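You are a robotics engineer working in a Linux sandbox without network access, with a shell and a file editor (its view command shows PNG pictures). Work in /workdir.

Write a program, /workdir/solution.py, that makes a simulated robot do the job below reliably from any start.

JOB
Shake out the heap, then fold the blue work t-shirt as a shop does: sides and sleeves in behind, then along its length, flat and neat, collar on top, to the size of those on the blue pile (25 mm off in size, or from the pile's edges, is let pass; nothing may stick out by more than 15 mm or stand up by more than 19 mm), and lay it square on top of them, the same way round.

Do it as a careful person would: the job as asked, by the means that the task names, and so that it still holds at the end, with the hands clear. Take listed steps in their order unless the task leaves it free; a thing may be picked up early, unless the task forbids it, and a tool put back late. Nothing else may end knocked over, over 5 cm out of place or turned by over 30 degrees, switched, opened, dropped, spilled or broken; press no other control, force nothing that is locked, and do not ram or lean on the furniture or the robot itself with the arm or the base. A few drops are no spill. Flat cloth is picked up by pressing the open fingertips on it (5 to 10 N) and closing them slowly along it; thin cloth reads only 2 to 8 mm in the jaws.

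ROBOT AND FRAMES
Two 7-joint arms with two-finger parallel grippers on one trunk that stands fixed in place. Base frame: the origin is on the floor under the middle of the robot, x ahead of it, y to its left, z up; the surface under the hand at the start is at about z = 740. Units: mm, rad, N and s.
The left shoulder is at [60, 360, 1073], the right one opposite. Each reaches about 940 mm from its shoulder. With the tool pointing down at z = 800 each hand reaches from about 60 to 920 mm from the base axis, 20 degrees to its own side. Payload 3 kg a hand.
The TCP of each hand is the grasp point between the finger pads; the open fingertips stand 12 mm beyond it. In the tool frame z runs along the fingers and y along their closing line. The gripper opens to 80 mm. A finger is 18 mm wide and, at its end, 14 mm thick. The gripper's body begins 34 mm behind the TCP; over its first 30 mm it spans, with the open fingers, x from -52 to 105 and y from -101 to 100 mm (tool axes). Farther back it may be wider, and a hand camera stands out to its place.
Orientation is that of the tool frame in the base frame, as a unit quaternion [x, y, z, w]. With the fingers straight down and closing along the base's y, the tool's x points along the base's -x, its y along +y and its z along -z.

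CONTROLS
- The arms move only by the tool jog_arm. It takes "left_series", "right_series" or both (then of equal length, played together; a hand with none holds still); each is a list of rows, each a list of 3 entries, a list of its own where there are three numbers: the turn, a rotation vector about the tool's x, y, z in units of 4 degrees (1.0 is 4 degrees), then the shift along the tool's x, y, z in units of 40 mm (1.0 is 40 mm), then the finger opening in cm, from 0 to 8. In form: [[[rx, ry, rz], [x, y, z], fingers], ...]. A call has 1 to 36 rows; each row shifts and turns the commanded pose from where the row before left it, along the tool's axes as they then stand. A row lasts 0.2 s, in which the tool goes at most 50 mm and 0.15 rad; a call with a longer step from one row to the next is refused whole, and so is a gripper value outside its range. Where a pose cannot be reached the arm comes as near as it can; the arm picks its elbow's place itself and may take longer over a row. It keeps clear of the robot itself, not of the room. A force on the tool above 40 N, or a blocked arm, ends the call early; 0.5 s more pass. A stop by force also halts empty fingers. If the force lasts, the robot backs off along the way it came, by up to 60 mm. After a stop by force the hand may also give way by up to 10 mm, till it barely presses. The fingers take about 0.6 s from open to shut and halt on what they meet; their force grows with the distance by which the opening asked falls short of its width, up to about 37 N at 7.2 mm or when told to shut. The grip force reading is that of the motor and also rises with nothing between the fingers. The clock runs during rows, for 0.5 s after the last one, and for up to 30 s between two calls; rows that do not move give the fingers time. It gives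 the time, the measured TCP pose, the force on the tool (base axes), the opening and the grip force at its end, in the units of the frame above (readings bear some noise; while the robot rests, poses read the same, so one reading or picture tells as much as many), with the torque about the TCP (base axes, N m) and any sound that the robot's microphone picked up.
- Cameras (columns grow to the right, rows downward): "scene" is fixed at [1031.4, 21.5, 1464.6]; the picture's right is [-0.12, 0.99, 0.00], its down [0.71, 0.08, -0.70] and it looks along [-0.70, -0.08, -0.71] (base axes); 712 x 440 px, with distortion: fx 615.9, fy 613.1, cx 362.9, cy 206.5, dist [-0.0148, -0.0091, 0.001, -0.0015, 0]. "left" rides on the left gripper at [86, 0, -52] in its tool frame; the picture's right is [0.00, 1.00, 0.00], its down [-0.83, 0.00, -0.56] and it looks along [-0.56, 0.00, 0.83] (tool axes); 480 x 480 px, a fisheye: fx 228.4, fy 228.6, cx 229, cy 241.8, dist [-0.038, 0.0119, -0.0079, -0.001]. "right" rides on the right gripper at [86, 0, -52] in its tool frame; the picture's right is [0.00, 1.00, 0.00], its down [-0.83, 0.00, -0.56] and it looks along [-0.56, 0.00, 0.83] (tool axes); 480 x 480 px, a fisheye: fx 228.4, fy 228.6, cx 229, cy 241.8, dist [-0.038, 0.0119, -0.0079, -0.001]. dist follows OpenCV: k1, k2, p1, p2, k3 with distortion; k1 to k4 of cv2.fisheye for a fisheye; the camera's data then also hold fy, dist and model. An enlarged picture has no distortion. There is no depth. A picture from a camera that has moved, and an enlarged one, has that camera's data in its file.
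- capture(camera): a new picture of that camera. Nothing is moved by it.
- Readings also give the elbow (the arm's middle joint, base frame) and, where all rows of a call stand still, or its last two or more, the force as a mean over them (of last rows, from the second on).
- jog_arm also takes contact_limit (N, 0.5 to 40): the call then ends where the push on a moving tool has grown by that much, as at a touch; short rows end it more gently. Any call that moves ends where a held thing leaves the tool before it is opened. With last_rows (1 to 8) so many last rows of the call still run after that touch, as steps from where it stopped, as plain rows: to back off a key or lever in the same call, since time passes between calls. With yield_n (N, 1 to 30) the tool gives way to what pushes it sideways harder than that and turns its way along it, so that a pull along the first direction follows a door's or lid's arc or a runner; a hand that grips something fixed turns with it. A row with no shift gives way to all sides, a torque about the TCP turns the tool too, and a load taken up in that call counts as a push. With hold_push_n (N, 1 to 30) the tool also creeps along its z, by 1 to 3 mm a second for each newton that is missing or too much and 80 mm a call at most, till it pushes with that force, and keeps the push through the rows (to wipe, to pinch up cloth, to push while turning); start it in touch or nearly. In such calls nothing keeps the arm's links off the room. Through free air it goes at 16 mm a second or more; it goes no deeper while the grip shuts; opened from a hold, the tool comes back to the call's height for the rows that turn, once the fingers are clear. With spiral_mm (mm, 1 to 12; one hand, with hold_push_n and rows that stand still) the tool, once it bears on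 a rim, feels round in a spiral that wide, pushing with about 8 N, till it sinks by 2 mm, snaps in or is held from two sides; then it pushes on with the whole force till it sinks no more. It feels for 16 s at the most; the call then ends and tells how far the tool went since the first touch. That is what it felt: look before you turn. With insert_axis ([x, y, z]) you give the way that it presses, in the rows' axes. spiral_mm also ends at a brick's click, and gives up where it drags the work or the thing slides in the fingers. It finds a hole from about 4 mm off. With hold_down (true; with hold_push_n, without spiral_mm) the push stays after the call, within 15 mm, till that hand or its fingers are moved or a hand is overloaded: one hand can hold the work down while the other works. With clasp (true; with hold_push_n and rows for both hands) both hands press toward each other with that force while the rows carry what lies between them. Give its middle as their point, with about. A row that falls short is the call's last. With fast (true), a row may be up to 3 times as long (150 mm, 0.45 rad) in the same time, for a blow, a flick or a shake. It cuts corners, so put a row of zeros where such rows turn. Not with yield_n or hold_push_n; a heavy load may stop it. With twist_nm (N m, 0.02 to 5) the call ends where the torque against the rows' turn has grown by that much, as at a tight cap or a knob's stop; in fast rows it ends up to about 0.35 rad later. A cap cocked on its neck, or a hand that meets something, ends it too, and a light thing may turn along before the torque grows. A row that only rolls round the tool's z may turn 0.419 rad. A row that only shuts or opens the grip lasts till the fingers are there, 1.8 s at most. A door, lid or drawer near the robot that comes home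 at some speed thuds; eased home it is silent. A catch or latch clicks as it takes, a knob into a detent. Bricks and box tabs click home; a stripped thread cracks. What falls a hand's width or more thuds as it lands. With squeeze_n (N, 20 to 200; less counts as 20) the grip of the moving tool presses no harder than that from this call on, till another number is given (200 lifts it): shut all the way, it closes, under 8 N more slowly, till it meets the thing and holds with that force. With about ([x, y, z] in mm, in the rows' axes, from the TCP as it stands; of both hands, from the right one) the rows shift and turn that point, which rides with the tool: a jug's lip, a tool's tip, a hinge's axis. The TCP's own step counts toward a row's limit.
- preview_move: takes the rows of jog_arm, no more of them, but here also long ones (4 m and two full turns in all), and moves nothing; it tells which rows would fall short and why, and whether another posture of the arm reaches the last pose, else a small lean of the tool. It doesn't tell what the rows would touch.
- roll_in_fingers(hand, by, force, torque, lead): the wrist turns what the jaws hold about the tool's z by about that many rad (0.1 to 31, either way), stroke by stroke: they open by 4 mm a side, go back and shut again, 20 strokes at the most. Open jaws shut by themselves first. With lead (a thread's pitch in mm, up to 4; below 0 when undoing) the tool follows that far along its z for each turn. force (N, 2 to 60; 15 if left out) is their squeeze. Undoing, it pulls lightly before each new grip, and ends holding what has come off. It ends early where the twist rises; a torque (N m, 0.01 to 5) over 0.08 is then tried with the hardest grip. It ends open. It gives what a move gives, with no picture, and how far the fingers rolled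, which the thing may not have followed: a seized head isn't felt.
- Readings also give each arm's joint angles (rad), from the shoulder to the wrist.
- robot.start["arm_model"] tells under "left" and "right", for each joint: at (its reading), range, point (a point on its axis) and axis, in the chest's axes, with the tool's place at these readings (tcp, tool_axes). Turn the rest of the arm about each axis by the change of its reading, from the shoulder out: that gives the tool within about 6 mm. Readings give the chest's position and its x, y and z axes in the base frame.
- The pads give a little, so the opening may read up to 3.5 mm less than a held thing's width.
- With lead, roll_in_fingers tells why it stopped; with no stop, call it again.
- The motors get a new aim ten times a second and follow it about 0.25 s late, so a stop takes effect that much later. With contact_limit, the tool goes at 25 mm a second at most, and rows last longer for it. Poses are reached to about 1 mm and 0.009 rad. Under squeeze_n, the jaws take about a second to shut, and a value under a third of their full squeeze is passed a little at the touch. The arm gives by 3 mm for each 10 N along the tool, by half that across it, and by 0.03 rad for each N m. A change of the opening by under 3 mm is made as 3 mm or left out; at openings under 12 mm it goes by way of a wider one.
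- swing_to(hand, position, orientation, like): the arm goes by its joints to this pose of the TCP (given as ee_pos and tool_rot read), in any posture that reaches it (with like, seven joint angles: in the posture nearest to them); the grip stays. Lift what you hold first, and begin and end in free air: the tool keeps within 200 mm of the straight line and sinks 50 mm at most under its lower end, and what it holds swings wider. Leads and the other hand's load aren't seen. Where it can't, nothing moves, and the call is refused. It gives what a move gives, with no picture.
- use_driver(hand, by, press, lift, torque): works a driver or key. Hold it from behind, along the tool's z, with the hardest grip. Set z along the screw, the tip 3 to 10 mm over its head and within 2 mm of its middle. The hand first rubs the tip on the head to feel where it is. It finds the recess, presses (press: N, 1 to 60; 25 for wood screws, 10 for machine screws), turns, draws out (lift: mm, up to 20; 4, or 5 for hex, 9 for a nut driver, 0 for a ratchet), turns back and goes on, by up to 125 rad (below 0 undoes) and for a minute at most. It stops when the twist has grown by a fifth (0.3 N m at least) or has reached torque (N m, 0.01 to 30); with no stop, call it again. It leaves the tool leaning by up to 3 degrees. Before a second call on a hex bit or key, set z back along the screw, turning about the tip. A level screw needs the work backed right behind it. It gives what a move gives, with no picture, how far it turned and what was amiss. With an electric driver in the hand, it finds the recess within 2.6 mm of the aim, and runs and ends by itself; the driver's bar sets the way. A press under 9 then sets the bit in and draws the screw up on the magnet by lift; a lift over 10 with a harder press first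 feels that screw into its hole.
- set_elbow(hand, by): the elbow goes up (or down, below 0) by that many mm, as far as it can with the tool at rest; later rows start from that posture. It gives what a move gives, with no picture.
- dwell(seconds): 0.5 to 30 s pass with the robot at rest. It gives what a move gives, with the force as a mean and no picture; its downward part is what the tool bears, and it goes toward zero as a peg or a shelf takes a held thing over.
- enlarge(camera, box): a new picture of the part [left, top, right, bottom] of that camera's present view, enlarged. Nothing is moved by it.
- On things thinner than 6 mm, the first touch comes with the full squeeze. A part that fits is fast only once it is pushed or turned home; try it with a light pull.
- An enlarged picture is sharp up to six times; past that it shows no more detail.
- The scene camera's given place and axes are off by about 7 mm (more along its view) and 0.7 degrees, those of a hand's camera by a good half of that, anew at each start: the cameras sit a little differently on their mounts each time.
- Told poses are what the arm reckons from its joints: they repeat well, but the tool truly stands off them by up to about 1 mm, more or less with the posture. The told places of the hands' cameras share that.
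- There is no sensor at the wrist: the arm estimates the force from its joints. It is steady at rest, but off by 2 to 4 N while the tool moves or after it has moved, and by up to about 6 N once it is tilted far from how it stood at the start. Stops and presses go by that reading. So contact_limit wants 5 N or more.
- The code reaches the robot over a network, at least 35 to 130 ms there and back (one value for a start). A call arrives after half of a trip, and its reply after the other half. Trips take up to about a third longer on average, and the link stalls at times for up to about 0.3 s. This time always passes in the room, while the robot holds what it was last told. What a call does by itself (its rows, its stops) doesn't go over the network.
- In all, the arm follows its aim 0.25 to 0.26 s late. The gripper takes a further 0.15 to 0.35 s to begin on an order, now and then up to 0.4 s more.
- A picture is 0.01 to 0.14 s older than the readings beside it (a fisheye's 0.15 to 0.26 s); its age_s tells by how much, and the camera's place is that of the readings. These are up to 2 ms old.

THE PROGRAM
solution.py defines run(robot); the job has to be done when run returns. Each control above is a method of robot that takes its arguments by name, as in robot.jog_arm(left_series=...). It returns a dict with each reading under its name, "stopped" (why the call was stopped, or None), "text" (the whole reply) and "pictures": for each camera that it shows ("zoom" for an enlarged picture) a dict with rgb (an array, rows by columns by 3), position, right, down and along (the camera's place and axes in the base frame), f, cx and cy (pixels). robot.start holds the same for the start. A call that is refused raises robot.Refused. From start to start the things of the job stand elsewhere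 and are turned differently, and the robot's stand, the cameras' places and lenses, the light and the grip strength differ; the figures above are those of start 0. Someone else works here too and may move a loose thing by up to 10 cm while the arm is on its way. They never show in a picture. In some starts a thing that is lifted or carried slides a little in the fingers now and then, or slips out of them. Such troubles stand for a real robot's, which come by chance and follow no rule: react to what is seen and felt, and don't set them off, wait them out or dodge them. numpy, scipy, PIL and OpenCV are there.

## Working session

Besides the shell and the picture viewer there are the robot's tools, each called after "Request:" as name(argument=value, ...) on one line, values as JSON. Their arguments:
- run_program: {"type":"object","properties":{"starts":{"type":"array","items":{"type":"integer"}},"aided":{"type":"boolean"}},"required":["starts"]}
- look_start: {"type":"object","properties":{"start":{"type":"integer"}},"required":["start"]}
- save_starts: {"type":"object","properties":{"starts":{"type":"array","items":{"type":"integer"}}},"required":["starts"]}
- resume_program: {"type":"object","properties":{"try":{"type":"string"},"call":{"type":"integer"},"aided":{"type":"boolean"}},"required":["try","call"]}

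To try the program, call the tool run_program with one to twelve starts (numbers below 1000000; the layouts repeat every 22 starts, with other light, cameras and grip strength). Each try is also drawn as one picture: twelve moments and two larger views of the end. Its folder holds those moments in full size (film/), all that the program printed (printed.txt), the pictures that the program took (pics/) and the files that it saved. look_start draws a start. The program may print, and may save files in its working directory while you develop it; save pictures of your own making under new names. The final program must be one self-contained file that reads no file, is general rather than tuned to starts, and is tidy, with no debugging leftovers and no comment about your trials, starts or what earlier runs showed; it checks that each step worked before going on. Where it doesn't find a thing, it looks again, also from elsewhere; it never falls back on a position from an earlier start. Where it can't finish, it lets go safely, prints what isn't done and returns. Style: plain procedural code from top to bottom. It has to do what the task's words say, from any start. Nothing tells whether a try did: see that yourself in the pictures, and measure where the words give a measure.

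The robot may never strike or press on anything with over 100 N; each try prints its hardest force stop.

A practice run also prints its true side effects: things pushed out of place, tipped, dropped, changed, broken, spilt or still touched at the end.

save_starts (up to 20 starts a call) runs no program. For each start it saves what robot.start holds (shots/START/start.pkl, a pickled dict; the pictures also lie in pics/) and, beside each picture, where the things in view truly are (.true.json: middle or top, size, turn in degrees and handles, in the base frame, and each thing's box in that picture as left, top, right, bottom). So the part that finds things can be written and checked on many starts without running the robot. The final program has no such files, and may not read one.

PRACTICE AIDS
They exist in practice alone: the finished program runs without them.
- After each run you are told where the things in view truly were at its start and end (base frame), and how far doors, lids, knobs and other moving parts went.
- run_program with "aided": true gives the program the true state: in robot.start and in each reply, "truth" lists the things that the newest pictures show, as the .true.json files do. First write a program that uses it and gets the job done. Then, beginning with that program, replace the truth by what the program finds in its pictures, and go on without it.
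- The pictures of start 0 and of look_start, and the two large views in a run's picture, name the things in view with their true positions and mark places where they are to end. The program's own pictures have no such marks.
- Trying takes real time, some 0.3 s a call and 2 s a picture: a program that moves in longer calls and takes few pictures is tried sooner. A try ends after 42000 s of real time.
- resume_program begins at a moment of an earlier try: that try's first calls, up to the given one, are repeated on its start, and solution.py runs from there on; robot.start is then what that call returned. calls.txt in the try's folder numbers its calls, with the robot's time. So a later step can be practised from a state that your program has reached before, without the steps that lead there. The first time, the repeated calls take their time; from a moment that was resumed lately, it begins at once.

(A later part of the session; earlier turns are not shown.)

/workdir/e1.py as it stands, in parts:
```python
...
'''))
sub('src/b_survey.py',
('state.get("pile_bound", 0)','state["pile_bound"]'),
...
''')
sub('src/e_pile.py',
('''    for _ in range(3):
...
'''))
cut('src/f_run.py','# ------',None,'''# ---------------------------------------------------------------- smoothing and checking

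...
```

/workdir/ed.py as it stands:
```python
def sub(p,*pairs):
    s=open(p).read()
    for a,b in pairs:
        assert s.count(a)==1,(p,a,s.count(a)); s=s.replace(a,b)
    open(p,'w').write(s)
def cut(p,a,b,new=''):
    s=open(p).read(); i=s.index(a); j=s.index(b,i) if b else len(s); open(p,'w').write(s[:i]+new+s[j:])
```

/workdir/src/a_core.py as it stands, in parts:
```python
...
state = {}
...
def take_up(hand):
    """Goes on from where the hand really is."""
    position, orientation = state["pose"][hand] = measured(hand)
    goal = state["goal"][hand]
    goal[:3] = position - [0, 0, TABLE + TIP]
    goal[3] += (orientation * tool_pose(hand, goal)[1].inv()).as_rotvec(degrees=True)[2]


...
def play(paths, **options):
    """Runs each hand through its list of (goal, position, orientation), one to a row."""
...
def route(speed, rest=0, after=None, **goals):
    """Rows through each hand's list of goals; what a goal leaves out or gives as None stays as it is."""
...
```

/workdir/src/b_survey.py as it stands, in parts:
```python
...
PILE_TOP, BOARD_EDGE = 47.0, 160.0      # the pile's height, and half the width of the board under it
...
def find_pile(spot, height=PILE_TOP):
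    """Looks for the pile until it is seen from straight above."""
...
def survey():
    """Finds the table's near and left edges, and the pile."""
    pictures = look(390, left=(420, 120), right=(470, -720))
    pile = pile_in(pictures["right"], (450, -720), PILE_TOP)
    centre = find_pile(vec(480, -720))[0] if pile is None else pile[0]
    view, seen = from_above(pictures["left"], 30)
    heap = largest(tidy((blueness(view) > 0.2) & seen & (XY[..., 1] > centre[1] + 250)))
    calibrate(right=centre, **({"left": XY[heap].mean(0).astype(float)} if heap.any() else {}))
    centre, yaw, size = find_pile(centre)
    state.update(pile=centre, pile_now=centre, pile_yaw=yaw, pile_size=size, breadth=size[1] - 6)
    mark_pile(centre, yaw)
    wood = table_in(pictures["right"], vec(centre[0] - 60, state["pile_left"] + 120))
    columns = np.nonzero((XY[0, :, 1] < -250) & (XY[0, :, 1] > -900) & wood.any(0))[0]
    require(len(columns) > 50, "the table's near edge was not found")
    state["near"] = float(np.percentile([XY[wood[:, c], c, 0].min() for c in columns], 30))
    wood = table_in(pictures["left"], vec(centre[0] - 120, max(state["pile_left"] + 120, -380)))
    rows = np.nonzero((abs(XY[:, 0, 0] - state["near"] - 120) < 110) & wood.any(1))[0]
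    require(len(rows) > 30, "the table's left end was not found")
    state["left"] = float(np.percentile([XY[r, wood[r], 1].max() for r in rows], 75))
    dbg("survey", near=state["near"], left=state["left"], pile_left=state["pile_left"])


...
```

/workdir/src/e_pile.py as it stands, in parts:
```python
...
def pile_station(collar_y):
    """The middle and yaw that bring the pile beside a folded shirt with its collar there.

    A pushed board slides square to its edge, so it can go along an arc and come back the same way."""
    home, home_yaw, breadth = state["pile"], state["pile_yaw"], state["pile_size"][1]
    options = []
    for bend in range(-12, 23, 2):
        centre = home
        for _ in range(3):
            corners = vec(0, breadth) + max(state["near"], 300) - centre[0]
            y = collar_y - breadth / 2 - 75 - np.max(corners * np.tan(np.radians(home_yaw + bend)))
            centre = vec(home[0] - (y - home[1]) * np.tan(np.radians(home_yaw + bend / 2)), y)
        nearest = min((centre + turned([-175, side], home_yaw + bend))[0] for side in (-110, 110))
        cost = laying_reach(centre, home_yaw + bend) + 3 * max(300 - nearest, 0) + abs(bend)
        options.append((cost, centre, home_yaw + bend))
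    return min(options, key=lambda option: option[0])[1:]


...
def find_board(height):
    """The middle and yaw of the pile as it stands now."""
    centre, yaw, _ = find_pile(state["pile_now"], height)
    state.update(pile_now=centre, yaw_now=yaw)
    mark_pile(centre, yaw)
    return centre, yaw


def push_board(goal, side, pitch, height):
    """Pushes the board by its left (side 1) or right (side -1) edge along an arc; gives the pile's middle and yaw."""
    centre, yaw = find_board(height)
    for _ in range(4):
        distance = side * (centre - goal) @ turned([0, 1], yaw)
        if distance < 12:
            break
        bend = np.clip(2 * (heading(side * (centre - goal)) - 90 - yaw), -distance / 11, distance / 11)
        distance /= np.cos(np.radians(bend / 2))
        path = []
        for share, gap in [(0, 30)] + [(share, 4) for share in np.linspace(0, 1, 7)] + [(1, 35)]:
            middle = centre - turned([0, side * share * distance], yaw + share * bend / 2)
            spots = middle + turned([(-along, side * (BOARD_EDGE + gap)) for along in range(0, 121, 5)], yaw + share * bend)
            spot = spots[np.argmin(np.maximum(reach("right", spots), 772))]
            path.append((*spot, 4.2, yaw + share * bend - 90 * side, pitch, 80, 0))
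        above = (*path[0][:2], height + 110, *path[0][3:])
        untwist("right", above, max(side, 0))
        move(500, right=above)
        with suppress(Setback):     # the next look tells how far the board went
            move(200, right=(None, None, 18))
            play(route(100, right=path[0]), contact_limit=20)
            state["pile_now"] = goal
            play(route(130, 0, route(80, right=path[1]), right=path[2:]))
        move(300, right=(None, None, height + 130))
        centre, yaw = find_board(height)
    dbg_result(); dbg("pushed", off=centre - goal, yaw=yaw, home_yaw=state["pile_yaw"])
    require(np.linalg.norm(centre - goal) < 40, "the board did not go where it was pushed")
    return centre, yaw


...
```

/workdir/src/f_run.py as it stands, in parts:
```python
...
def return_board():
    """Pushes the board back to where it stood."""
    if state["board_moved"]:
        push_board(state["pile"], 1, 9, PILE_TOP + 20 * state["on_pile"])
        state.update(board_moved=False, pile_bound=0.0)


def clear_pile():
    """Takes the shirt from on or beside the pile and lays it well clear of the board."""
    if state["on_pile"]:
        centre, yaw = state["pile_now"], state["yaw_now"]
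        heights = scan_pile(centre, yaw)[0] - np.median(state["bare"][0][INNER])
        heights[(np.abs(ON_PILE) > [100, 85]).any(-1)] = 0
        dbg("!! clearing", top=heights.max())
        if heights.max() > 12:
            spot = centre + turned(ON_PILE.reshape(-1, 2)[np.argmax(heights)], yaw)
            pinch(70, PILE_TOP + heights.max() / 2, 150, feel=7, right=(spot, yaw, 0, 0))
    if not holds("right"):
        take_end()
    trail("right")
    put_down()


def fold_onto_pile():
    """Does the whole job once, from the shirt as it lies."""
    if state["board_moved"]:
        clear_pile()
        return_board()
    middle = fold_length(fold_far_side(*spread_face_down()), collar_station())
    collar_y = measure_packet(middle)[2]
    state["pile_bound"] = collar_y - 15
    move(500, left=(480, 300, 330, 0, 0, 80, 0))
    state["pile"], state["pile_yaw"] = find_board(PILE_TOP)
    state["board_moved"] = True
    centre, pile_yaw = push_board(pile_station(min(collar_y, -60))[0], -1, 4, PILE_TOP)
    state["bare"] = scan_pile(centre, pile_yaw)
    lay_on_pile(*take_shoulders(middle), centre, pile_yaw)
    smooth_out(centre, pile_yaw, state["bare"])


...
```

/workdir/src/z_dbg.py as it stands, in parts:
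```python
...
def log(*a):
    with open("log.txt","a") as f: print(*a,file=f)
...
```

```bash
cd /workdir && python3 - <<'E'
from ed import *
sub('src/e_pile.py',
("""            play(route(130, 0, route(80, right=path[1]), right=path[2:]))
""","""            for step in path[1:]:
                take_up("right")    # keeps the fingertips level with the thin board
                play(route(80 if step is path[1] else 130, right=step))
"""),
("(*spot, 4.2,","(*spot, 3.7,"),
("""home, home_yaw, breadth = state["pile"], state["pile_yaw"], state["pile_size"][1]""","""home, home_yaw, breadth = state["pile"], state["pile_yaw"], state["pile_size"][1]"""),
("""find_pile(state["pile_now"], height)""","""find_pile(state["pile"], height)"""),
("state.update(pile_now=centre, yaw_now=yaw)","state.update(pile=centre, pile_yaw=yaw)"),
("""state["pile_now"] = goal""","""state["pile"] = goal"""),
(""", home_yaw=state["pile_yaw"])""",")"),
("""np.linalg.norm(centre - goal) < 40,""","""np.linalg.norm(centre - goal) < (40 if side > 0 else 60),"""))
sub('src/b_survey.py',("pile=centre, pile_now=centre,","pile=centre,"))
sub('src/f_run.py',
("""state["pile_now"], state["yaw_now"]""","""state["pile"], state["pile_yaw"]"""),
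("""push_board(state["pile"], 1,""","""push_board(state["home"], 1,"""),
("""    state["pile"], state["pile_yaw"] = find_board(PILE_TOP)
""","""    state.setdefault("home", find_board(PILE_TOP)[0])
"""))
E
grep -n "pile_now\|yaw_now" src/*; cat > t20.py <<'E'
import sys,glob,cv2,numpy as np,re,ast
rows=[]
for d in sys.argv[2:]:
    F=sorted(glob.glob(f'runs/{d}/d*.png'),key=lambda f:int(re.search(r'/d(\d+)_',f)[1])); cur=None
    for f in F:
        tag=re.search(r'/d\d+_(.*)\.png',f)[1]
        if tag=='heap':
            if cur is None or len(cur)>1 or True: cur={}; rows.append(cur)
        if tag in('heap','tail','third') and cur is not None: cur[tag]=f
a,b=map(int,sys.argv[1].split(':')); ims=[]
for r in rows[a:b]:
    for t in('heap','tail','third'):
        if t in r:
            im=cv2.imread(r[t])[110:450,80:520].copy(); im=cv2.resize(np.clip(im*1.25,0,255).astype('u1'),(330,255),interpolation=cv2.INTER_AREA); cv2.putText(im,r[t][9:-4],(5,16),0,0.5,(0,0,255),1)
        else: im=np.zeros((255,330,3),'u1')
        ims.append(im)
while len(ims)%6: ims.append(ims[0]*0)
cv2.imwrite('m.png',np.vstack([np.hstack(ims[i:i+6]) for i in range(0,len(ims),6)])); print(len(rows))
E
python3 t20.py 1:15 038_start7
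cat > t21.py <<'E'
import sys,re,ast,numpy as np
for d in sys.argv[1:]:
    L=open(f'runs/{d}/log.txt').read().split('\n'); print('==',d); s=''
    def near(l,p):
        o=np.array(ast.literal_eval(re.search(r'own (\[\[.*?\]\])',l)[1])+[ast.literal_eval(re.search(r'neck (\[.*?\])',l)[1])]); D=np.linalg.norm(o-p,axis=1); k=np.argsort(D)[:2]
        return ' '.join(f"{['hemA','hemB','cuffA','cuffB','neck'][i]}{D[i]:.0f}" for i in k), o
    pos={}
    for l in L:
        for h,p in re.findall(r'\| ([lr]) (\[.*?\])',l): pos[h]=np.array(ast.literal_eval(p))
        if l.startswith('[hang'): n,o=near(l,pos['r']); s=f"{l.split()[1]:8s} R:{n:20s} lowest z={o[:,2].min()} {o[:,2].argmin()}"
        if l.startswith('[tail'): s+=' tail '+re.search(r'end=\[.*?, (.*?)\]',l)[1].ljust(6)
        if l.startswith('[third'): s+=f" L:{near(l,pos['l'])[0]:20s} "+re.search(r'fit=.*miss=[\d.]+',l)[0]
        if l.startswith('[!! setback') : print(s,'->',l[12:45]); s=''
        if l.startswith('[strip'): print(s,'-> STRIP'); s=''
E
python3 t21.py 038_start{7,3,8,4,11,6,5}
```

```text
13
== 038_start7
t=31.6   R:cuffA17 neck317      lowest z=790 0 -> injected at hang setback] t=34.4 
t=66.5   R:cuffB184 hemA233     lowest z=1095 2 -> the shirt is not in view setback]
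t=117.6  R:cuffA222 hemB307     lowest z=1018 3 -> the shirt is not in view setback]
t=164.8  R:cuffB23 neck350      lowest z=798 1 tail -3.2   L:cuffA21 hemB79       fit=[113.8, 430.6, -65.6] miss=16.3 -> no shoulder came to lie flat setb
t=227.1  R:hemA8 hemB432        lowest z=767 2 tail 46.3   L:cuffA71 neck249      fit=[359.6, 425.7, -84.9] miss=14.2 -> no shoulder came to lie flat setb
t=289.5  R:cuffB32 neck331      lowest z=815 1 tail 58.8   L:hemB14 hemA335       fit=[150.3, 202.5, -43.6] miss=2.6 -> the near side was not folded in s
t=416.2  R:cuffA32 neck347      lowest z=795 0 tail -39.1  L:cuffB27 neck352      fit=[129.5, 138.8, -21.9] miss=14.6 -> no shoulder came to lie flat setb
t=479.5  R:hemB129 hemA313      lowest z=895 3 tail -57.4  -> the shirt was not taken by an end
t=529.2  R:neck22 cuffB292      lowest z=873 1 tail -61.3  -> the shirt was not taken by an end
t=574.9  R:hemA15 hemB425       lowest z=793 2 tail 22.7   L:cuffA18 neck85       fit=[165.3, 346.2, -73.6] miss=13.2 -> no shoulder came to lie flat setb
t=635.9  R:hemB17 hemA450       lowest z=763 3 tail 50.8   L:cuffB43 neck289      fit=[85.0, 4.1, -26.7] miss=11.3 -> no shoulder came to lie flat setb
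t=695.3  R:cuffA28 neck336      lowest z=790 0 tail -41.2  L:cuffB24 neck360      fit=[105.0, 193.1, -27.7] miss=18.3 -> no shoulder came to lie flat setb
t=759.8  R:hemB26 hemA438       lowest z=761 3 tail 8.7    L:neck112 cuffB241     fit=[358.1, 349.5, -87.7] miss=14.3 -> no shoulder came to lie flat setb
== 038_start3
t=31.6   R:cuffA17 neck302      lowest z=804 0 tail -7.2   L:hemA30 hemB324       fit=[82.6, 176.4, -46.5] miss=4.7 -> injected at facedown setback] t=1
t=168.1  R:cuffA18 neck346      lowest z=772 0 tail -29.2  L:hemA21 cuffB258      fit=[148.3, 377.7, -67.9] miss=19.7 -> no shoulder came to lie flat setb
t=227.0  R:hemB20 cuffB168      lowest z=1011 2 -> the shirt is not in view setback]
t=274.0  R:cuffA10 neck346      lowest z=785 0 tail -1.3   L:hemA28 hemB366       fit=[14.1, 122.8, -34.0] miss=5.5 -> no shoulder came to lie flat setb
t=338.1  R:cuffB23 neck349      lowest z=785 1 tail -47.2  L:hemB66 hemA363       fit=[23.6, 151.0, -37.9] miss=6.3 -> the shirt did not come to lie ope
t=435.0  R:cuffB26 neck333      lowest z=794 1 tail -81.2  L:hemB38 hemA358       fit=[7.7, 170.3, -38.5] miss=5.7 -> no shoulder came to lie flat setb
t=498.3  R:cuffA25 neck339      lowest z=778 0 tail -35.5  L:hemA26 hemB352       fit=[8.1, 170.6, -37.2] miss=6.2 -> no shoulder came to lie flat setb
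t=566.6  R:cuffB30 neck342      lowest z=807 1 tail 2.7    L:hemB3 hemA394        fit=[81.0, 140.5, -42.8] miss=3.8 -> STRIP
== 038_start8
t=34.6   R:cuffA16 neck293      lowest z=814 0 tail 32.8   L:hemA16 hemB328       fit=[170.7, 209.6, -45.6] miss=6.7 -> injected at open setback] t=91.0 
 -> stopped in row 17 (right hand): t
t=155.8  R:cuffB67 neck169      lowest z=853 1 tail -69.3  -> the shirt was not taken by an end
t=202.8  R:hemB46 hemA395       lowest z=856 3 tail -55.4  -> the shirt was not taken by an end
t=250.3  R:neck31 cuffB248      lowest z=860 1 tail 0.7    L:hemB23 hemA364       fit=[137.9, 373.4, -49.9] miss=15.3 -> no shoulder came to lie flat setb
t=315.5  R:hemA26 hemB413       lowest z=797 2 tail 36.7   L:cuffA95 neck192      fit=[313.8, 402.0, -73.4] miss=16.0 -> no shoulder came to lie flat setb
t=369.7  R:cuffB21 neck342      lowest z=778 1 tail 26.5   L:hemB20 hemA336       fit=[198.8, 221.2, -44.1] miss=8.6 -> the shirt did not come to lie ope
t=473.3  R:cuffB21 neck372      lowest z=776 1 tail -25.3  L:hemB83 cuffA244      fit=[221.2, 485.8, -69.0] miss=17.5 -> no shoulder came to lie flat setb
t=538.8  R:hemA25 hemB412       lowest z=800 2 tail 42.5   L:cuffA17 neck298      fit=[421.0, 404.3, -77.6] miss=18.6 -> no shoulder came to lie flat setb
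t=603.3  R:cuffB19 neck333      lowest z=809 1 tail 52.9   L:hemB31 hemA363       fit=[211.3, 193.8, -43.2] miss=4.2 -> STRIP
== 038_start4
t=35.5   R:cuffA19 neck309      lowest z=797 0 tail -157.2 L:hemA39 hemB319       fit=[142.7, 29.8, -46.6] miss=5.3 -> STRIP
 -> injected at lifted setback] t=243
t=336.7  R:hemB178 hemA258      lowest z=1032 3 -> the shirt is not in view setback]
t=378.7  R:cuffB74 neck153      lowest z=882 1 tail -275.2 -> the shirt was not taken by an end
t=423.0  R:hemB20 hemA398       lowest z=852 3 tail -177.2 L:cuffB136 neck192     fit=[272.2, 197.5, -76.9] miss=15.7 -> no shoulder came to lie flat setb
t=485.2  R:cuffA28 hemA39       lowest z=1042 3 -> the shirt is not in view setback]
t=532.2  R:hemB189 hemA255      lowest z=1075 3 -> the shirt is not in view setback]
t=577.5  R:cuffB25 neck298      lowest z=870 1 tail -231.3 L:hemB17 hemA353       fit=[173.7, -21.7, -47.3] miss=5.2 -> STRIP
 -> the board did not go where it was
t=829.5  R:hemA97 hemB316       lowest z=962 2 -> the shirt is not in view setback]
== 038_start11
t=26.0   R:cuffA22 neck300      lowest z=809 0 tail -79.3  L:hemA39 hemB293       fit=[69.1, 124.9, -44.6] miss=6.7 -> STRIP
 -> injected at smooth setback] t=296
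t=427.5  R:hemA19 hemB405       lowest z=801 2 tail -79.2  L:cuffA57 neck143      fit=[234.4, 293.8, -78.7] miss=15.4 -> no shoulder came to lie flat setb
t=499.0  R:hemB20 hemA416       lowest z=798 3 tail -61.5  L:cuffB38 neck291      fit=[45.3, -204.7, -7.5] miss=8.7 -> no shoulder came to lie flat setb
t=561.5  R:cuffA18 neck343      lowest z=793 0 tail -93.5  L:hemA15 hemB307       fit=[40.8, 130.5, -38.9] miss=5.2 -> STRIP
== 038_start6
t=32.7   R:cuffA18 neck307      lowest z=799 0 tail -67.4  L:hemA19 hemB318       fit=[122.7, 113.9, -45.5] miss=6.3 -> injected at span setback] t=75.4 
t=117.3  R:hemB27 hemA402       lowest z=840 3 tail -79.4  L:cuffB23 neck317      fit=[692.7, 285.4, -121.2] miss=11.3 -> no shoulder came to lie flat setb
t=181.7  R:cuffA20 neck330      lowest z=787 0 tail -51.2  L:hemA20 hemB333       fit=[157.8, 90.0, -42.6] miss=3.4 -> STRIP
== 038_start5
t=32.2   R:cuffA17 neck308      lowest z=796 0 tail -23.1  L:hemA35 hemB299       fit=[59.6, 189.5, -45.6] miss=4.8 -> STRIP
 -> injected at strip setback] t=160.
t=198.2  R:hemA50 hemB388       lowest z=798 2 tail -57.1  L:cuffA37 neck160      fit=[321.9, 475.9, -93.9] miss=11.0 -> no shoulder came to lie flat setb
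t=258.3  R:cuffB27 neck334      lowest z=805 1 tail -5.2   L:hemB23 hemA327       fit=[97.7, 180.0, -45.0] miss=5.0 -> STRIP
```

View /workdir/m.png

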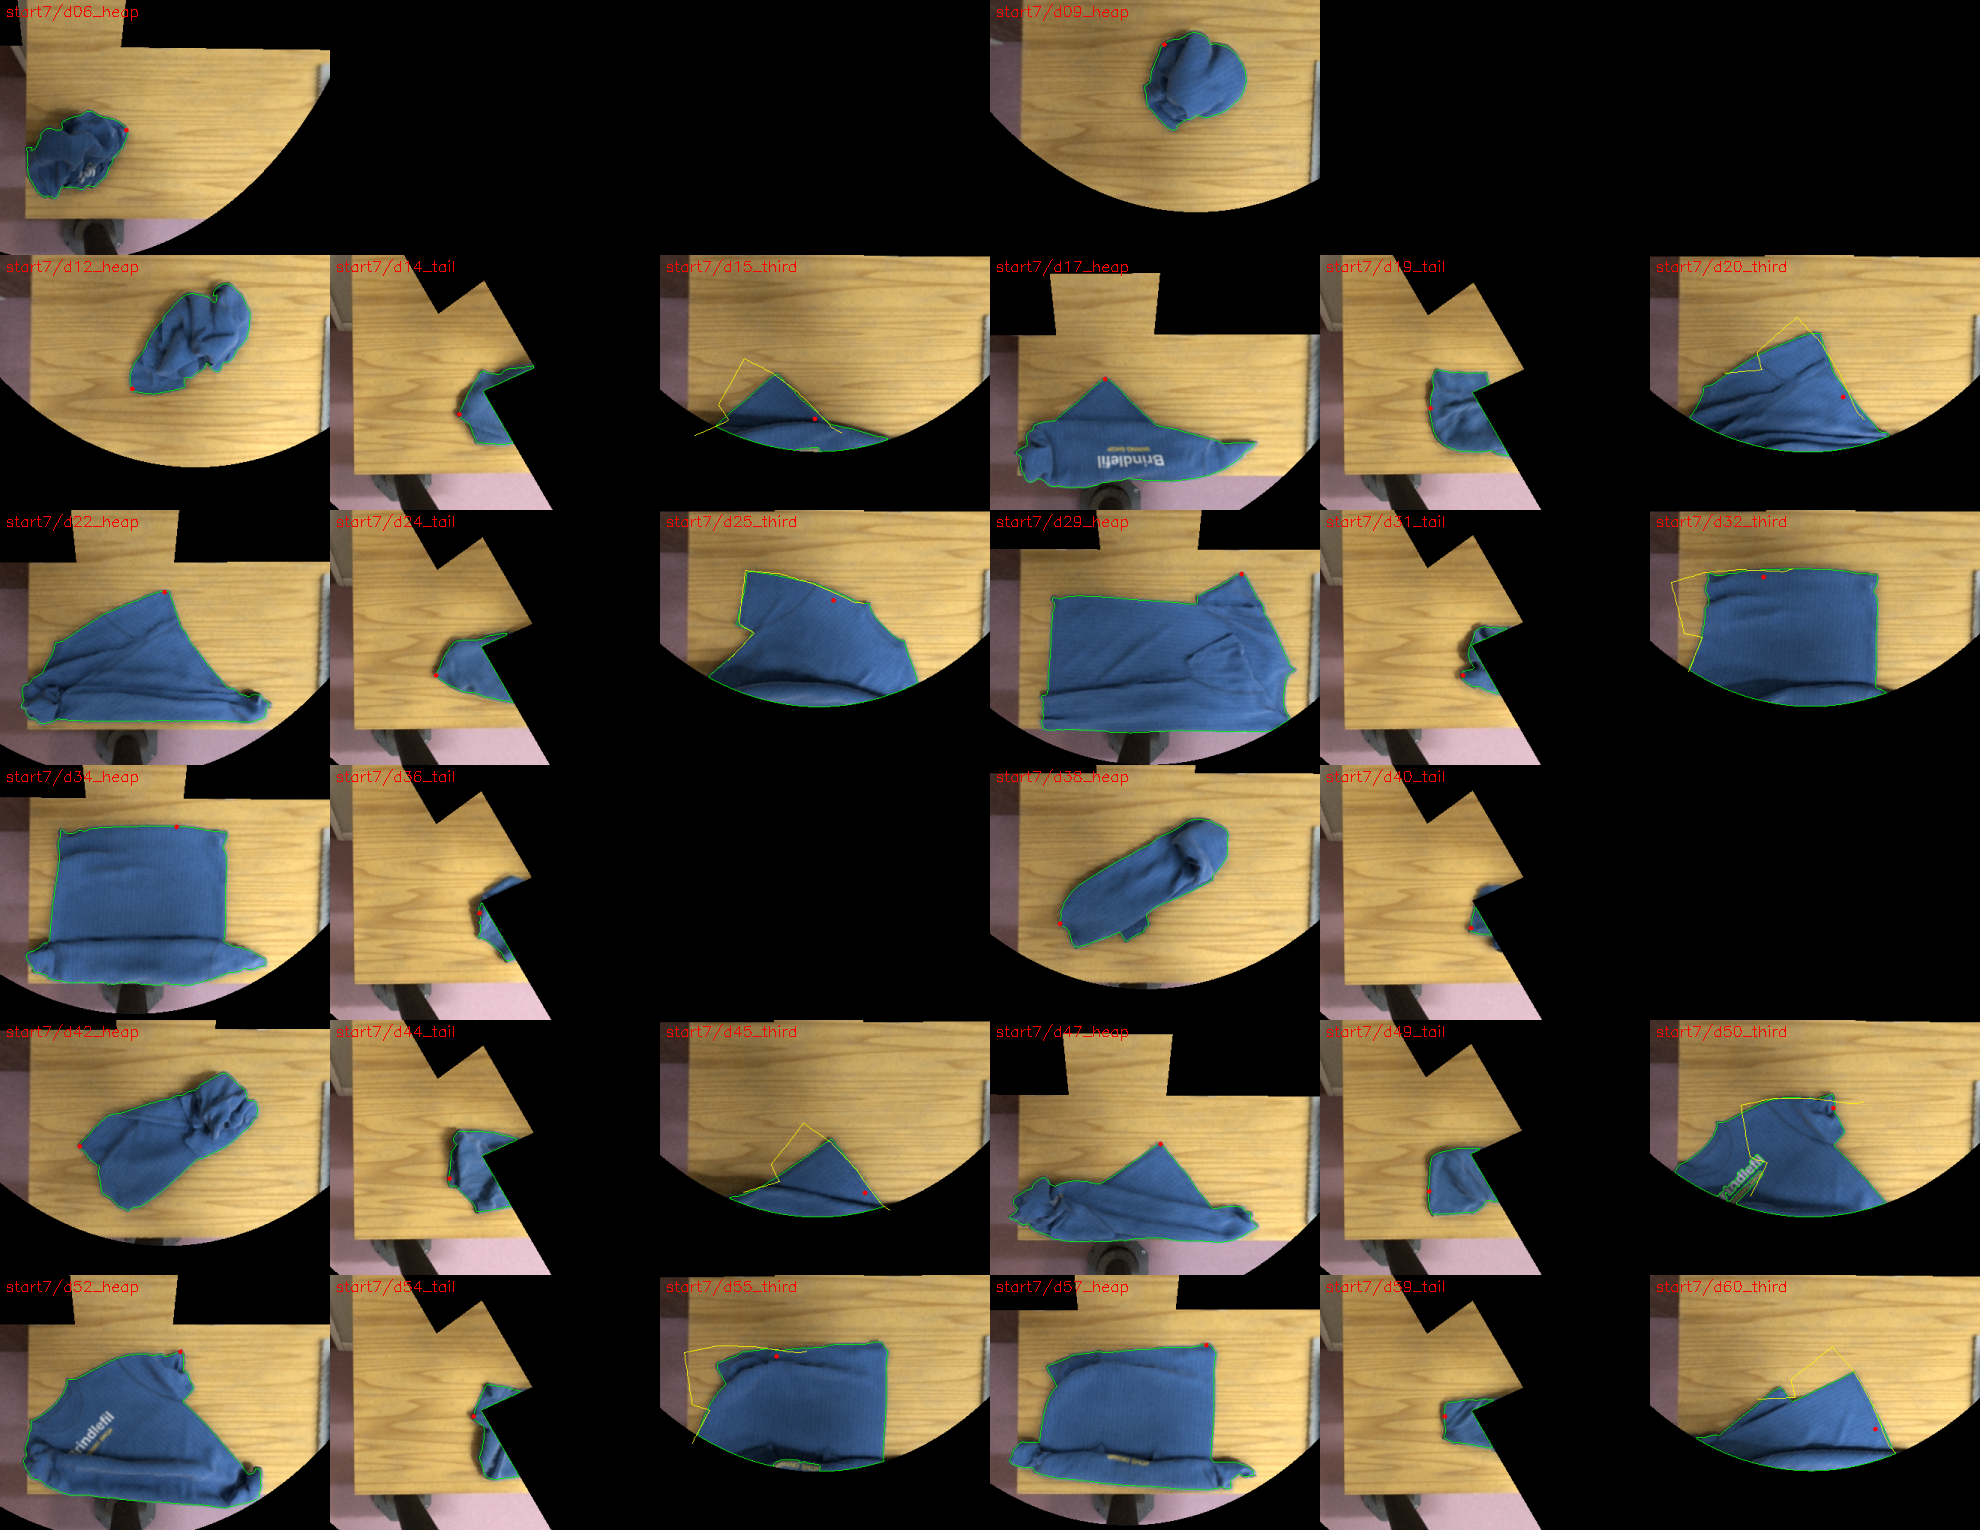

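```bash
cd /workdir && wc -l src/*.py && cat src/a_core.py
```

```text
  391 src/a_core.py
  176 src/b_survey.py
  157 src/c_unfold.py
  121 src/d_fold.py
  112 src/e_pile.py
  196 src/f_run.py
   50 src/z_dbg.py
 1203 total
"""Shakes out a heaped t-shirt, folds it as a shop does and lays it on the pile.

The shirt is opened by its ends, laid face down with its collar to the right, and folded on the table.
Only the right hand reaches the pile, so the board under the pile is drawn to where both hands can lay
the shirt on it, and is then pushed back to its place.
"""
from contextlib import suppress

import cv2
import numpy as np
from scipy import ndimage, optimize
from scipy.spatial.transform import Rotation

HANDS = ("left", "right")
SHOULDER = {"left": np.array([60.0, 360.0, 1073.0]), "right": np.array([60.0, -360.0, 1073.0])}
PARKED = {"left": (450, 480), "right": (450, -700)}
TABLE = 740.0
TIP = 12.0                                  # the fingertips stand this far beyond the TCP
NEAR_PITCH, FAR_PITCH = 8, -12              # these keep the wrists apart when one hand works ahead of the other
MAP_X, MAP_Y, CELL = 1150.0, 500.0, 2.0     # far left corner and cell of the table map
MAP_SHAPE = (500, 850)
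XY = np.array([MAP_X, MAP_Y], np.float32) - CELL * np.moveaxis(np.indices(MAP_SHAPE, dtype=np.float32), 0, -1)

state = {}


class Setback(Exception):
    """A step did not work out."""


def require(condition, problem):
    if not condition:
        raise Setback(problem)


def vec(*values):
    return np.array(values, float)


def unit(v):
    return np.asarray(v, float) / np.linalg.norm(v)


def heading(v):
    return float(np.degrees(np.arctan2(v[1], v[0])))


def turned(v, degrees):
    c, s = np.cos(np.radians(degrees)), np.sin(np.radians(degrees))
    return np.asarray(v, float) @ np.array([[c, s], [-s, c]])


def near_angle(angle, wanted, period=360.0):
    return (angle - wanted + period / 2) % period - period / 2 + wanted


def reach(hand, xy):
    return np.linalg.norm(np.asarray(xy) - SHOULDER[hand][:2], axis=-1)


# ---------------------------------------------------------------- motion
# A hand's goal is (x, y, height of the fingertips over the table, yaw, pitch, opening, roll).
# At yaw 0 the camera is on the robot's side of the fingers and they close along y; a positive
# pitch points the fingers away from the camera, a positive roll to its left.

def tilt_of(hand, goal):
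    """The way that the fingers point off the vertical, and the part of it that the arm's reach asks for."""
    x, y, height, yaw, pitch, _, roll = (*goal, 0, 0)[:7]
    tilt = turned(np.radians([pitch, roll]), yaw)
    offset = vec(x, y, TABLE + TIP + height) - SHOULDER[hand]
    outward = unit(offset[:2])
    leans = np.radians(np.arange(-50, 100, 0.25))
    total = leans + tilt @ outward
    wrist = np.hypot(np.hypot(*offset[:2]) - 207 * np.sin(total) - 88 * np.cos(total),
                     offset[2] + 207 * np.cos(total) - 88 * np.sin(total))
    lean = leans[np.argmin(np.abs(leans) + 0.1 * np.abs(wrist - np.clip(wrist, 250, 695)))]
    return tilt + lean * outward, lean


def tool_pose(hand, goal):
    tilt = tilt_of(hand, goal)[0]
    upright = Rotation.from_euler("z", goal[3], degrees=True) * Rotation.from_quat([0, 1, 0, 0])
    return vec(goal[0], goal[1], TABLE + TIP + goal[2]), Rotation.from_rotvec([tilt[1], -tilt[0], 0]) * upright


def measured(hand):
    reply = state["reply"]
    return np.array(reply[hand + "_ee_pos"], float), Rotation.from_quat(reply[hand + "_tool_rot"])


def width(hand):
    return state["reply"][hand + "_grip_width"]


def place(hand):
    return state["goal"][hand][:3].copy()


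def holds(hand):
    return state["goal"][hand][5] == 0 and width(hand) > 0.8


def take_up(hand):
    """Goes on from where the hand really is."""
    position, orientation = state["pose"][hand] = measured(hand)
    goal = state["goal"][hand]
    goal[:3] = position - [0, 0, TABLE + TIP]
    goal[3] += (orientation * tool_pose(hand, goal)[1].inv()).as_rotvec(degrees=True)[2]


def begin(robot):
    state.update(robot=robot, reply=robot.start, pose={}, goal={}, camera_offset={h: np.zeros(3) for h in HANDS},
                 pile_bound=0.0, board_moved=False, on_pile=False, away_from=None)
    for hand in HANDS:
        state["goal"][hand] = vec(0, 0, 0, 0, 0, min(width(hand), 80) if width(hand) > 22 else 0, 0)
        take_up(hand)


def play(paths, **options):
    """Runs each hand through its list of (goal, position, orientation), one to a row."""
    for first in range(0, len(next(iter(paths.values()))), 36):
        series = {}
        for hand, path in paths.items():
            rows = series[hand + "_series"] = []
            for goal, position, orientation in path[first:first + 36]:
                back = state["pose"][hand][1].inv()
                rows.append([((back * orientation).as_rotvec(degrees=True) / 4).tolist(),
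                             (back.apply(position - state["pose"][hand][0]) / 40).tolist(),
                             float(np.clip(goal[5] / 10, 0, 8))])
                state["pose"][hand], state["goal"][hand] = (position, orientation), goal.copy()
        if any(np.linalg.norm(row[0]) > 2.1 for rows in series.values() for row in rows):
            options["fast"] = True
        try:
            state["reply"] = state["robot"].jog_arm(**series, **options)
            dbg_reply(paths)
            problem = state["reply"]["stopped"]
        except state["robot"].Refused as refusal:
            problem = f"a move was refused ({refusal})"
            log("!! " + problem)
        for hand in paths:
            (position, orientation), (wanted, wanted_orientation) = measured(hand), state["pose"][hand]
            if np.linalg.norm(position - wanted) > 22 or (orientation.inv() * wanted_orientation).magnitude() > 0.15:
                problem = problem or f"the {hand} hand did not get to where it was sent"
        for hand in paths:
            if problem:
                take_up(hand)
            elif place(hand)[2] > 65:
                state["pose"][hand] = measured(hand)
        require(not problem, problem)


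def leg(starts, ends, speed):
    """The rows that take the hands together from one goal to the next; the speed is in mm a second."""
    slip = {h: (starts[h][2] * tool_pose(h, starts[h][0])[1].inv()).as_rotvec() for h in ends}

    def at(hand, t):
        goal = starts[hand][0] + t * (ends[hand] - starts[hand][0])
        position, orientation = tool_pose(hand, goal)
        return goal, position, Rotation.from_rotvec((1 - t) * slip[hand]) * orientation

    times = np.linspace(0, 1, 21)
    effort = np.full(20, 1e-6)
    for hand in ends:
        _, positions, orientations = zip(*(at(hand, t) for t in times))
        orientations = Rotation.concatenate(orientations)
        effort = np.maximum.reduce([effort, np.linalg.norm(np.diff(positions, axis=0), axis=1) / (0.2 * speed),
                                    (orientations[:-1].inv() * orientations[1:]).magnitude() / min(speed / 1000, 0.27)])
    total = np.r_[0, np.cumsum(effort)]
    count = max(1, int(np.ceil(total[-1] - 0.01)))
    return {h: [at(h, t) for t in np.interp(np.arange(1, count + 1) / count * total[-1], total, times)] for h in ends}


def route(speed, rest=0, after=None, **goals):
    """Rows through each hand's list of goals; what a goal leaves out or gives as None stays as it is."""
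    goals = {h: g if isinstance(g, list) else [g] for h, g in goals.items()}
    paths = after or {h: [] for h in goals}
    for k in range(max(len(g) for g in goals.values())):
        starts = {h: paths[h][-1] if paths[h] else (state["goal"][h], *state["pose"][h]) for h in goals}
        ends = {}
        for hand, goal in goals.items():
            given = tuple(goal[min(k, len(goal) - 1)]) + (None,) * 7
            ends[hand] = vec(*(old if new is None else new for old, new in zip(starts[hand][0], given)))
        for hand, rows in leg(starts, ends, speed).items():
            paths[hand] += rows
    return {h: path + path[-1:] * rest for h, path in paths.items()}


def through(speed, rest, after, *stations):
    """Rows through stations that each give a goal for both hands."""
    return route(speed, rest, after, **{h: [station[h] for station in stations] for h in HANDS})


def move(speed, rest=0, **goals):
    play(route(speed, rest, **goals), fast=True)


def carry(paths):
    """Plays the rows, and makes sure that no hand has lost its cloth on the way."""
    holding = [hand for hand in paths if state["goal"][hand][5] == 0]
    play(paths, fast=True)
    require(all(holds(hand) for hand in holding), "the shirt slipped from the fingers")


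def park(hand):
    """Takes a free hand out of the other's way."""
    x, y, height = place(hand)
    side = np.sign(SHOULDER[hand][1])
    aside = y + 110 * side if side * y < 300 else y
    move(500, **{hand: [(x, y, max(height, 140)), (x, aside, max(height, 220)), (*PARKED[hand], 330, 0, 0, 80, 0)]})


def press(hands, force, openings, slide=()):
    """Pushes down with the force, while the fingers go through the openings and then through the steps of a slide."""
    rows = [[[0, 0, 0], [0, 0, 0], float(opening) / 10] for opening in openings]
    rows += [[[0, 0, 0], (step / 40).tolist(), rows[-1][2]] for step in slide]
    state["reply"] = state["robot"].jog_arm(**{hand + "_series": rows for hand in hands}, hold_push_n=force)
    dbg_reply({hand: [] for hand in hands})
    for hand in hands:
        state["goal"][hand][5] = openings[-1]
        take_up(hand)


def pitched(hand, goal, limit):
    """The goal, pitched by up to so many degrees where that spares the arm a lean across the fingers."""
    goals = [(*goal[:4], pitch, *goal[5:]) for pitch in range(-limit, limit + 1, 2)]
    return min(goals, key=lambda g: np.degrees(abs(tilt_of(hand, g)[1])) + 0.3 * abs(g[4] - goal[4]))


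def in_line(near, far, span, xy, height, yaw, roll=0.0):
    """Goals for two hands that hold an edge between them, one ahead of the other at yaw 0."""
    half = turned([span / 2, 0], yaw)
    return {near: pitched(near, (*(xy - half), height, yaw, NEAR_PITCH, 0, roll), 34),
            far: pitched(far, (*(xy + half), height, yaw, FAR_PITCH, 0, roll), 34)}


def hover(opening, height, **spots):
    """The goals that hold the open fingertips over each hand's (xy, yaw, pitch, roll)."""
    goals = {h: pitched(h, (*xy, 0, yaw, pitch, opening, roll), 18) for h, (xy, yaw, pitch, roll) in spots.items()}
    return {h: (*(goal[:2] - TIP * tilt_of(h, goal)[0]), height, *goal[3:]) for h, goal in goals.items()}


def pinch(opening, thickness, above=70.0, feel=3, least=0.8, **spots):
    """Presses the open fingertips on the cloth at each hand's (xy, yaw, pitch, roll) and closes them along it.

    A hand that catches less than the least thickness tries once more."""
    require(all(reach(hand, spot[0]) < 860 for hand, spot in spots.items()), "the cloth is out of reach")
    require(len(spots) == 1 or np.linalg.norm(spots["left"][0] - spots["right"][0]) > 205,
            "the hands have no room side by side")
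    goals = hover(opening, thickness + above, **spots)
    dips = {h: np.abs(tool_pose(h, goals[h])[1].as_matrix()[2, :2]) @ [9, opening / 2 + 14] for h in spots}
    low = {h: (*goals[h][:2], max(thickness, dips[h]) + 3) for h in spots}      # one tilted fingertip stands lower
    for wanted in (least, 0.8):
        rows = route(500, **{h: [goals[h], (None, None, low[h][2] + 22)] for h in spots})
        with suppress(Setback):     # a firm touch ends the move early
            play(route(90, 0, rows, **{h: low[h] for h in spots}), fast=True)
        require(all(np.linalg.norm(place(h) - low[h]) < 14 for h in spots), "a hand did not get down to the cloth")
        press(spots, 8, [opening] * feel + list(np.linspace(opening, 0, 5)[1:]) + [0])
        if state["reply"]["stopped"] or max(width(h) for h in spots) > 20:
            press(spots, 8, [0, 0, 0])
        dbg("pinched")
        spots = [hand for hand in spots if width(hand) <= wanted]
        if not spots:
            return
        let_go(30, 40, **{hand: (0, 0) for hand in spots})
    raise Setback("the fingers caught no cloth")


def let_go(opening=30.0, rise=90.0, **slides):
    """Opens the fingers a little and draws them off the cloth, first sideways and then up."""
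    for _ in range(3):
        play({h: [(np.r_[state["goal"][h][:5], opening, state["goal"][h][6]], state["pose"][h][0] + [0, 0, lift],
                   state["pose"][h][1]) for lift in (0.6, 0, 0.6, 0)] for h in slides})
        if min(width(hand) for hand in slides) > opening - 8:
            break
    rows = route(150, **{h: place(h) + [*slide, 4] for h, slide in slides.items()})
    play(route(400, 0, rows, **{h: place(h) + [*slide, rise] for h, slide in slides.items()}), fast=True)


def untwist(hand, goal, inward=0.0):
    """Swings a free hand to a goal if its arm has wound itself up, or if its elbow is wanted inward or outward."""
    angles = state["reply"][hand + "_joint angles"]
    if abs(angles[0] - angles[2]) < 2.0 and not inward:
        return
    position, orientation = tool_pose(hand, goal)
    mirror = -1 if hand == "left" else 1
    turn = mirror * np.radians(heading(position - SHOULDER[hand]))
    try:
        state["reply"] = state["robot"].swing_to(
            hand=hand, position=position.tolist(), orientation=orientation.as_quat().tolist(),
            like=[0.7 * turn + inward, 0.3 + 0.3 * abs(inward), 0.3 * turn - inward, 1.8, 0.7 * inward, 1.0,
                  float(turn - mirror * np.radians(goal[3]) - 0.4 * inward)])
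    except state["robot"].Refused as refusal:
        dbg("swing refused " + str(refusal))
        return
    state["goal"][hand][[3, 4, 6]] = goal[3], goal[4], 0
    take_up(hand)
    dbg_reply({hand: []})


# ---------------------------------------------------------------- pictures

def capture(hand):
    """A picture of the hand's camera, with its place put right."""
    picture = dict(state["robot"].capture(camera=hand)["pictures"][hand])
    picture["position"] = np.array(picture["position"]) + measured(hand)[1].apply(state["camera_offset"][hand])
    return picture


def sample(picture, points):
    """A hand camera's colours at a grid of points, and which of them it sees clear of the fingers."""
    d = (np.asarray(points) - picture["position"]).astype(np.float32)
    x, y, z = (d @ np.asarray(picture[axis], np.float32) for axis in ("right", "down", "along"))
    k = [float(c) for c in picture["dist"]]
    r = np.hypot(x, y) + 1e-6
    t = np.arctan2(r, z)
    t2 = t * t
    scale = t * (1 + t2 * (k[0] + t2 * (k[1] + t2 * (k[2] + t2 * k[3])))) / r
    u = picture["cx"] + picture["f"] * scale * x
    v = picture["cy"] + picture["fy"] * scale * y
    rows, columns = picture["rgb"].shape[:2]
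    seen = (t < 1.0) & (u >= 0) & (v >= 0) & (u <= columns - 1) & (v <= rows - 1)
    seen &= y < z * np.where(np.abs(x) < 0.27 * z, 0.5, 0.25)
    rgb = cv2.remap(picture["rgb"], u.astype(np.float32), v.astype(np.float32), cv2.INTER_LINEAR)
    rgb[~seen] = 0
    return rgb, seen


def at_height(xy, height):
    return np.concatenate([xy, np.full(xy.shape[:-1] + (1,), TABLE + height, np.float32)], -1)


def from_above(picture, height):
    """The picture laid onto the plane that high over the table."""
    return sample(picture, at_height(XY, height))


def look(height=350.0, outward=0.0, **spots):
    """Holds each hand's camera over its spot, turned to its own side by so many degrees, and takes a picture."""
    goals = {}
    for hand, xy in spots.items():
        yaw = outward if hand == "right" else -outward
        goal = goals[hand] = vec(*(np.maximum(xy, [320, -2000]) + turned([73, 0], yaw)), height, yaw, -12, 80, 0)
        lean = tilt_of(hand, goal)[1]       # a hand that has to lean looks farther out
        goal[:2] -= 0.43 * height * lean * unit(goal[:2] - SHOULDER[hand][:2])
        untwist(hand, goal)
    move(500, rest=2, **goals)
    pictures = {hand: capture(hand) for hand in spots}
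    dbg_keep(pictures)
    return pictures


def blueness(rgb):
    soft = cv2.GaussianBlur(rgb.astype(np.float32), (0, 0), 0.8)
    return (soft[..., 2] - soft[..., 0]) / (soft[..., 2] + soft[..., 0] + 12)


def tidy(mask, size=3):
    return ndimage.binary_fill_holes(cv2.morphologyEx(mask.astype(np.uint8), cv2.MORPH_OPEN, np.ones((size, size))))


def largest(mask):
    count, labels, stats, _ = cv2.connectedComponentsWithStats(mask.astype(np.uint8), connectivity=4)
    if count < 2:
        return np.zeros(mask.shape, bool)
    return labels == 1 + np.argmax(stats[1:, cv2.CC_STAT_AREA])


def rim_of(mask, seen):
    """The points of a patch's rim that are in plain view, and the share of the rim that they make up."""
    rim = max(cv2.findContours(mask.astype(np.uint8), cv2.RETR_EXTERNAL, cv2.CHAIN_APPROX_NONE)[0], key=len)[:, 0]
    plain = cv2.erode(seen.astype(np.uint8), np.ones((7, 7)))[rim[:, 1], rim[:, 0]] > 0
    return XY[rim[plain, 1], rim[plain, 0]].astype(float), plain.mean()


def shirt_in(picture, height=4.0):
    """A view from above, the cells that show the shirt, and the points of its rim that are in plain view."""
    view, seen = from_above(picture, height)
    seen &= XY[..., 1] > state["pile_left"]
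    mask = largest(tidy((blueness(view) > 0.15) & seen))
    require(mask.sum() > 400, "the shirt is not in view")
    rim = rim_of(mask, seen)[0]
    require(len(rim) > 30, "the shirt's rim is not in view")
    return view, mask, rim


def tip_of(points, scores, depth=45.0):
    """The end of a patch of cloth that scores best, and the way that it points."""
    end = points[np.argmax(scores)]
    end = points[(scores > scores.max() - 4) & (np.linalg.norm(points - end, axis=1) < depth)].mean(0)
    near = points[np.linalg.norm(points - end, axis=1) < depth]
    return end, unit(end - near.mean(0) + 1e-6)
```

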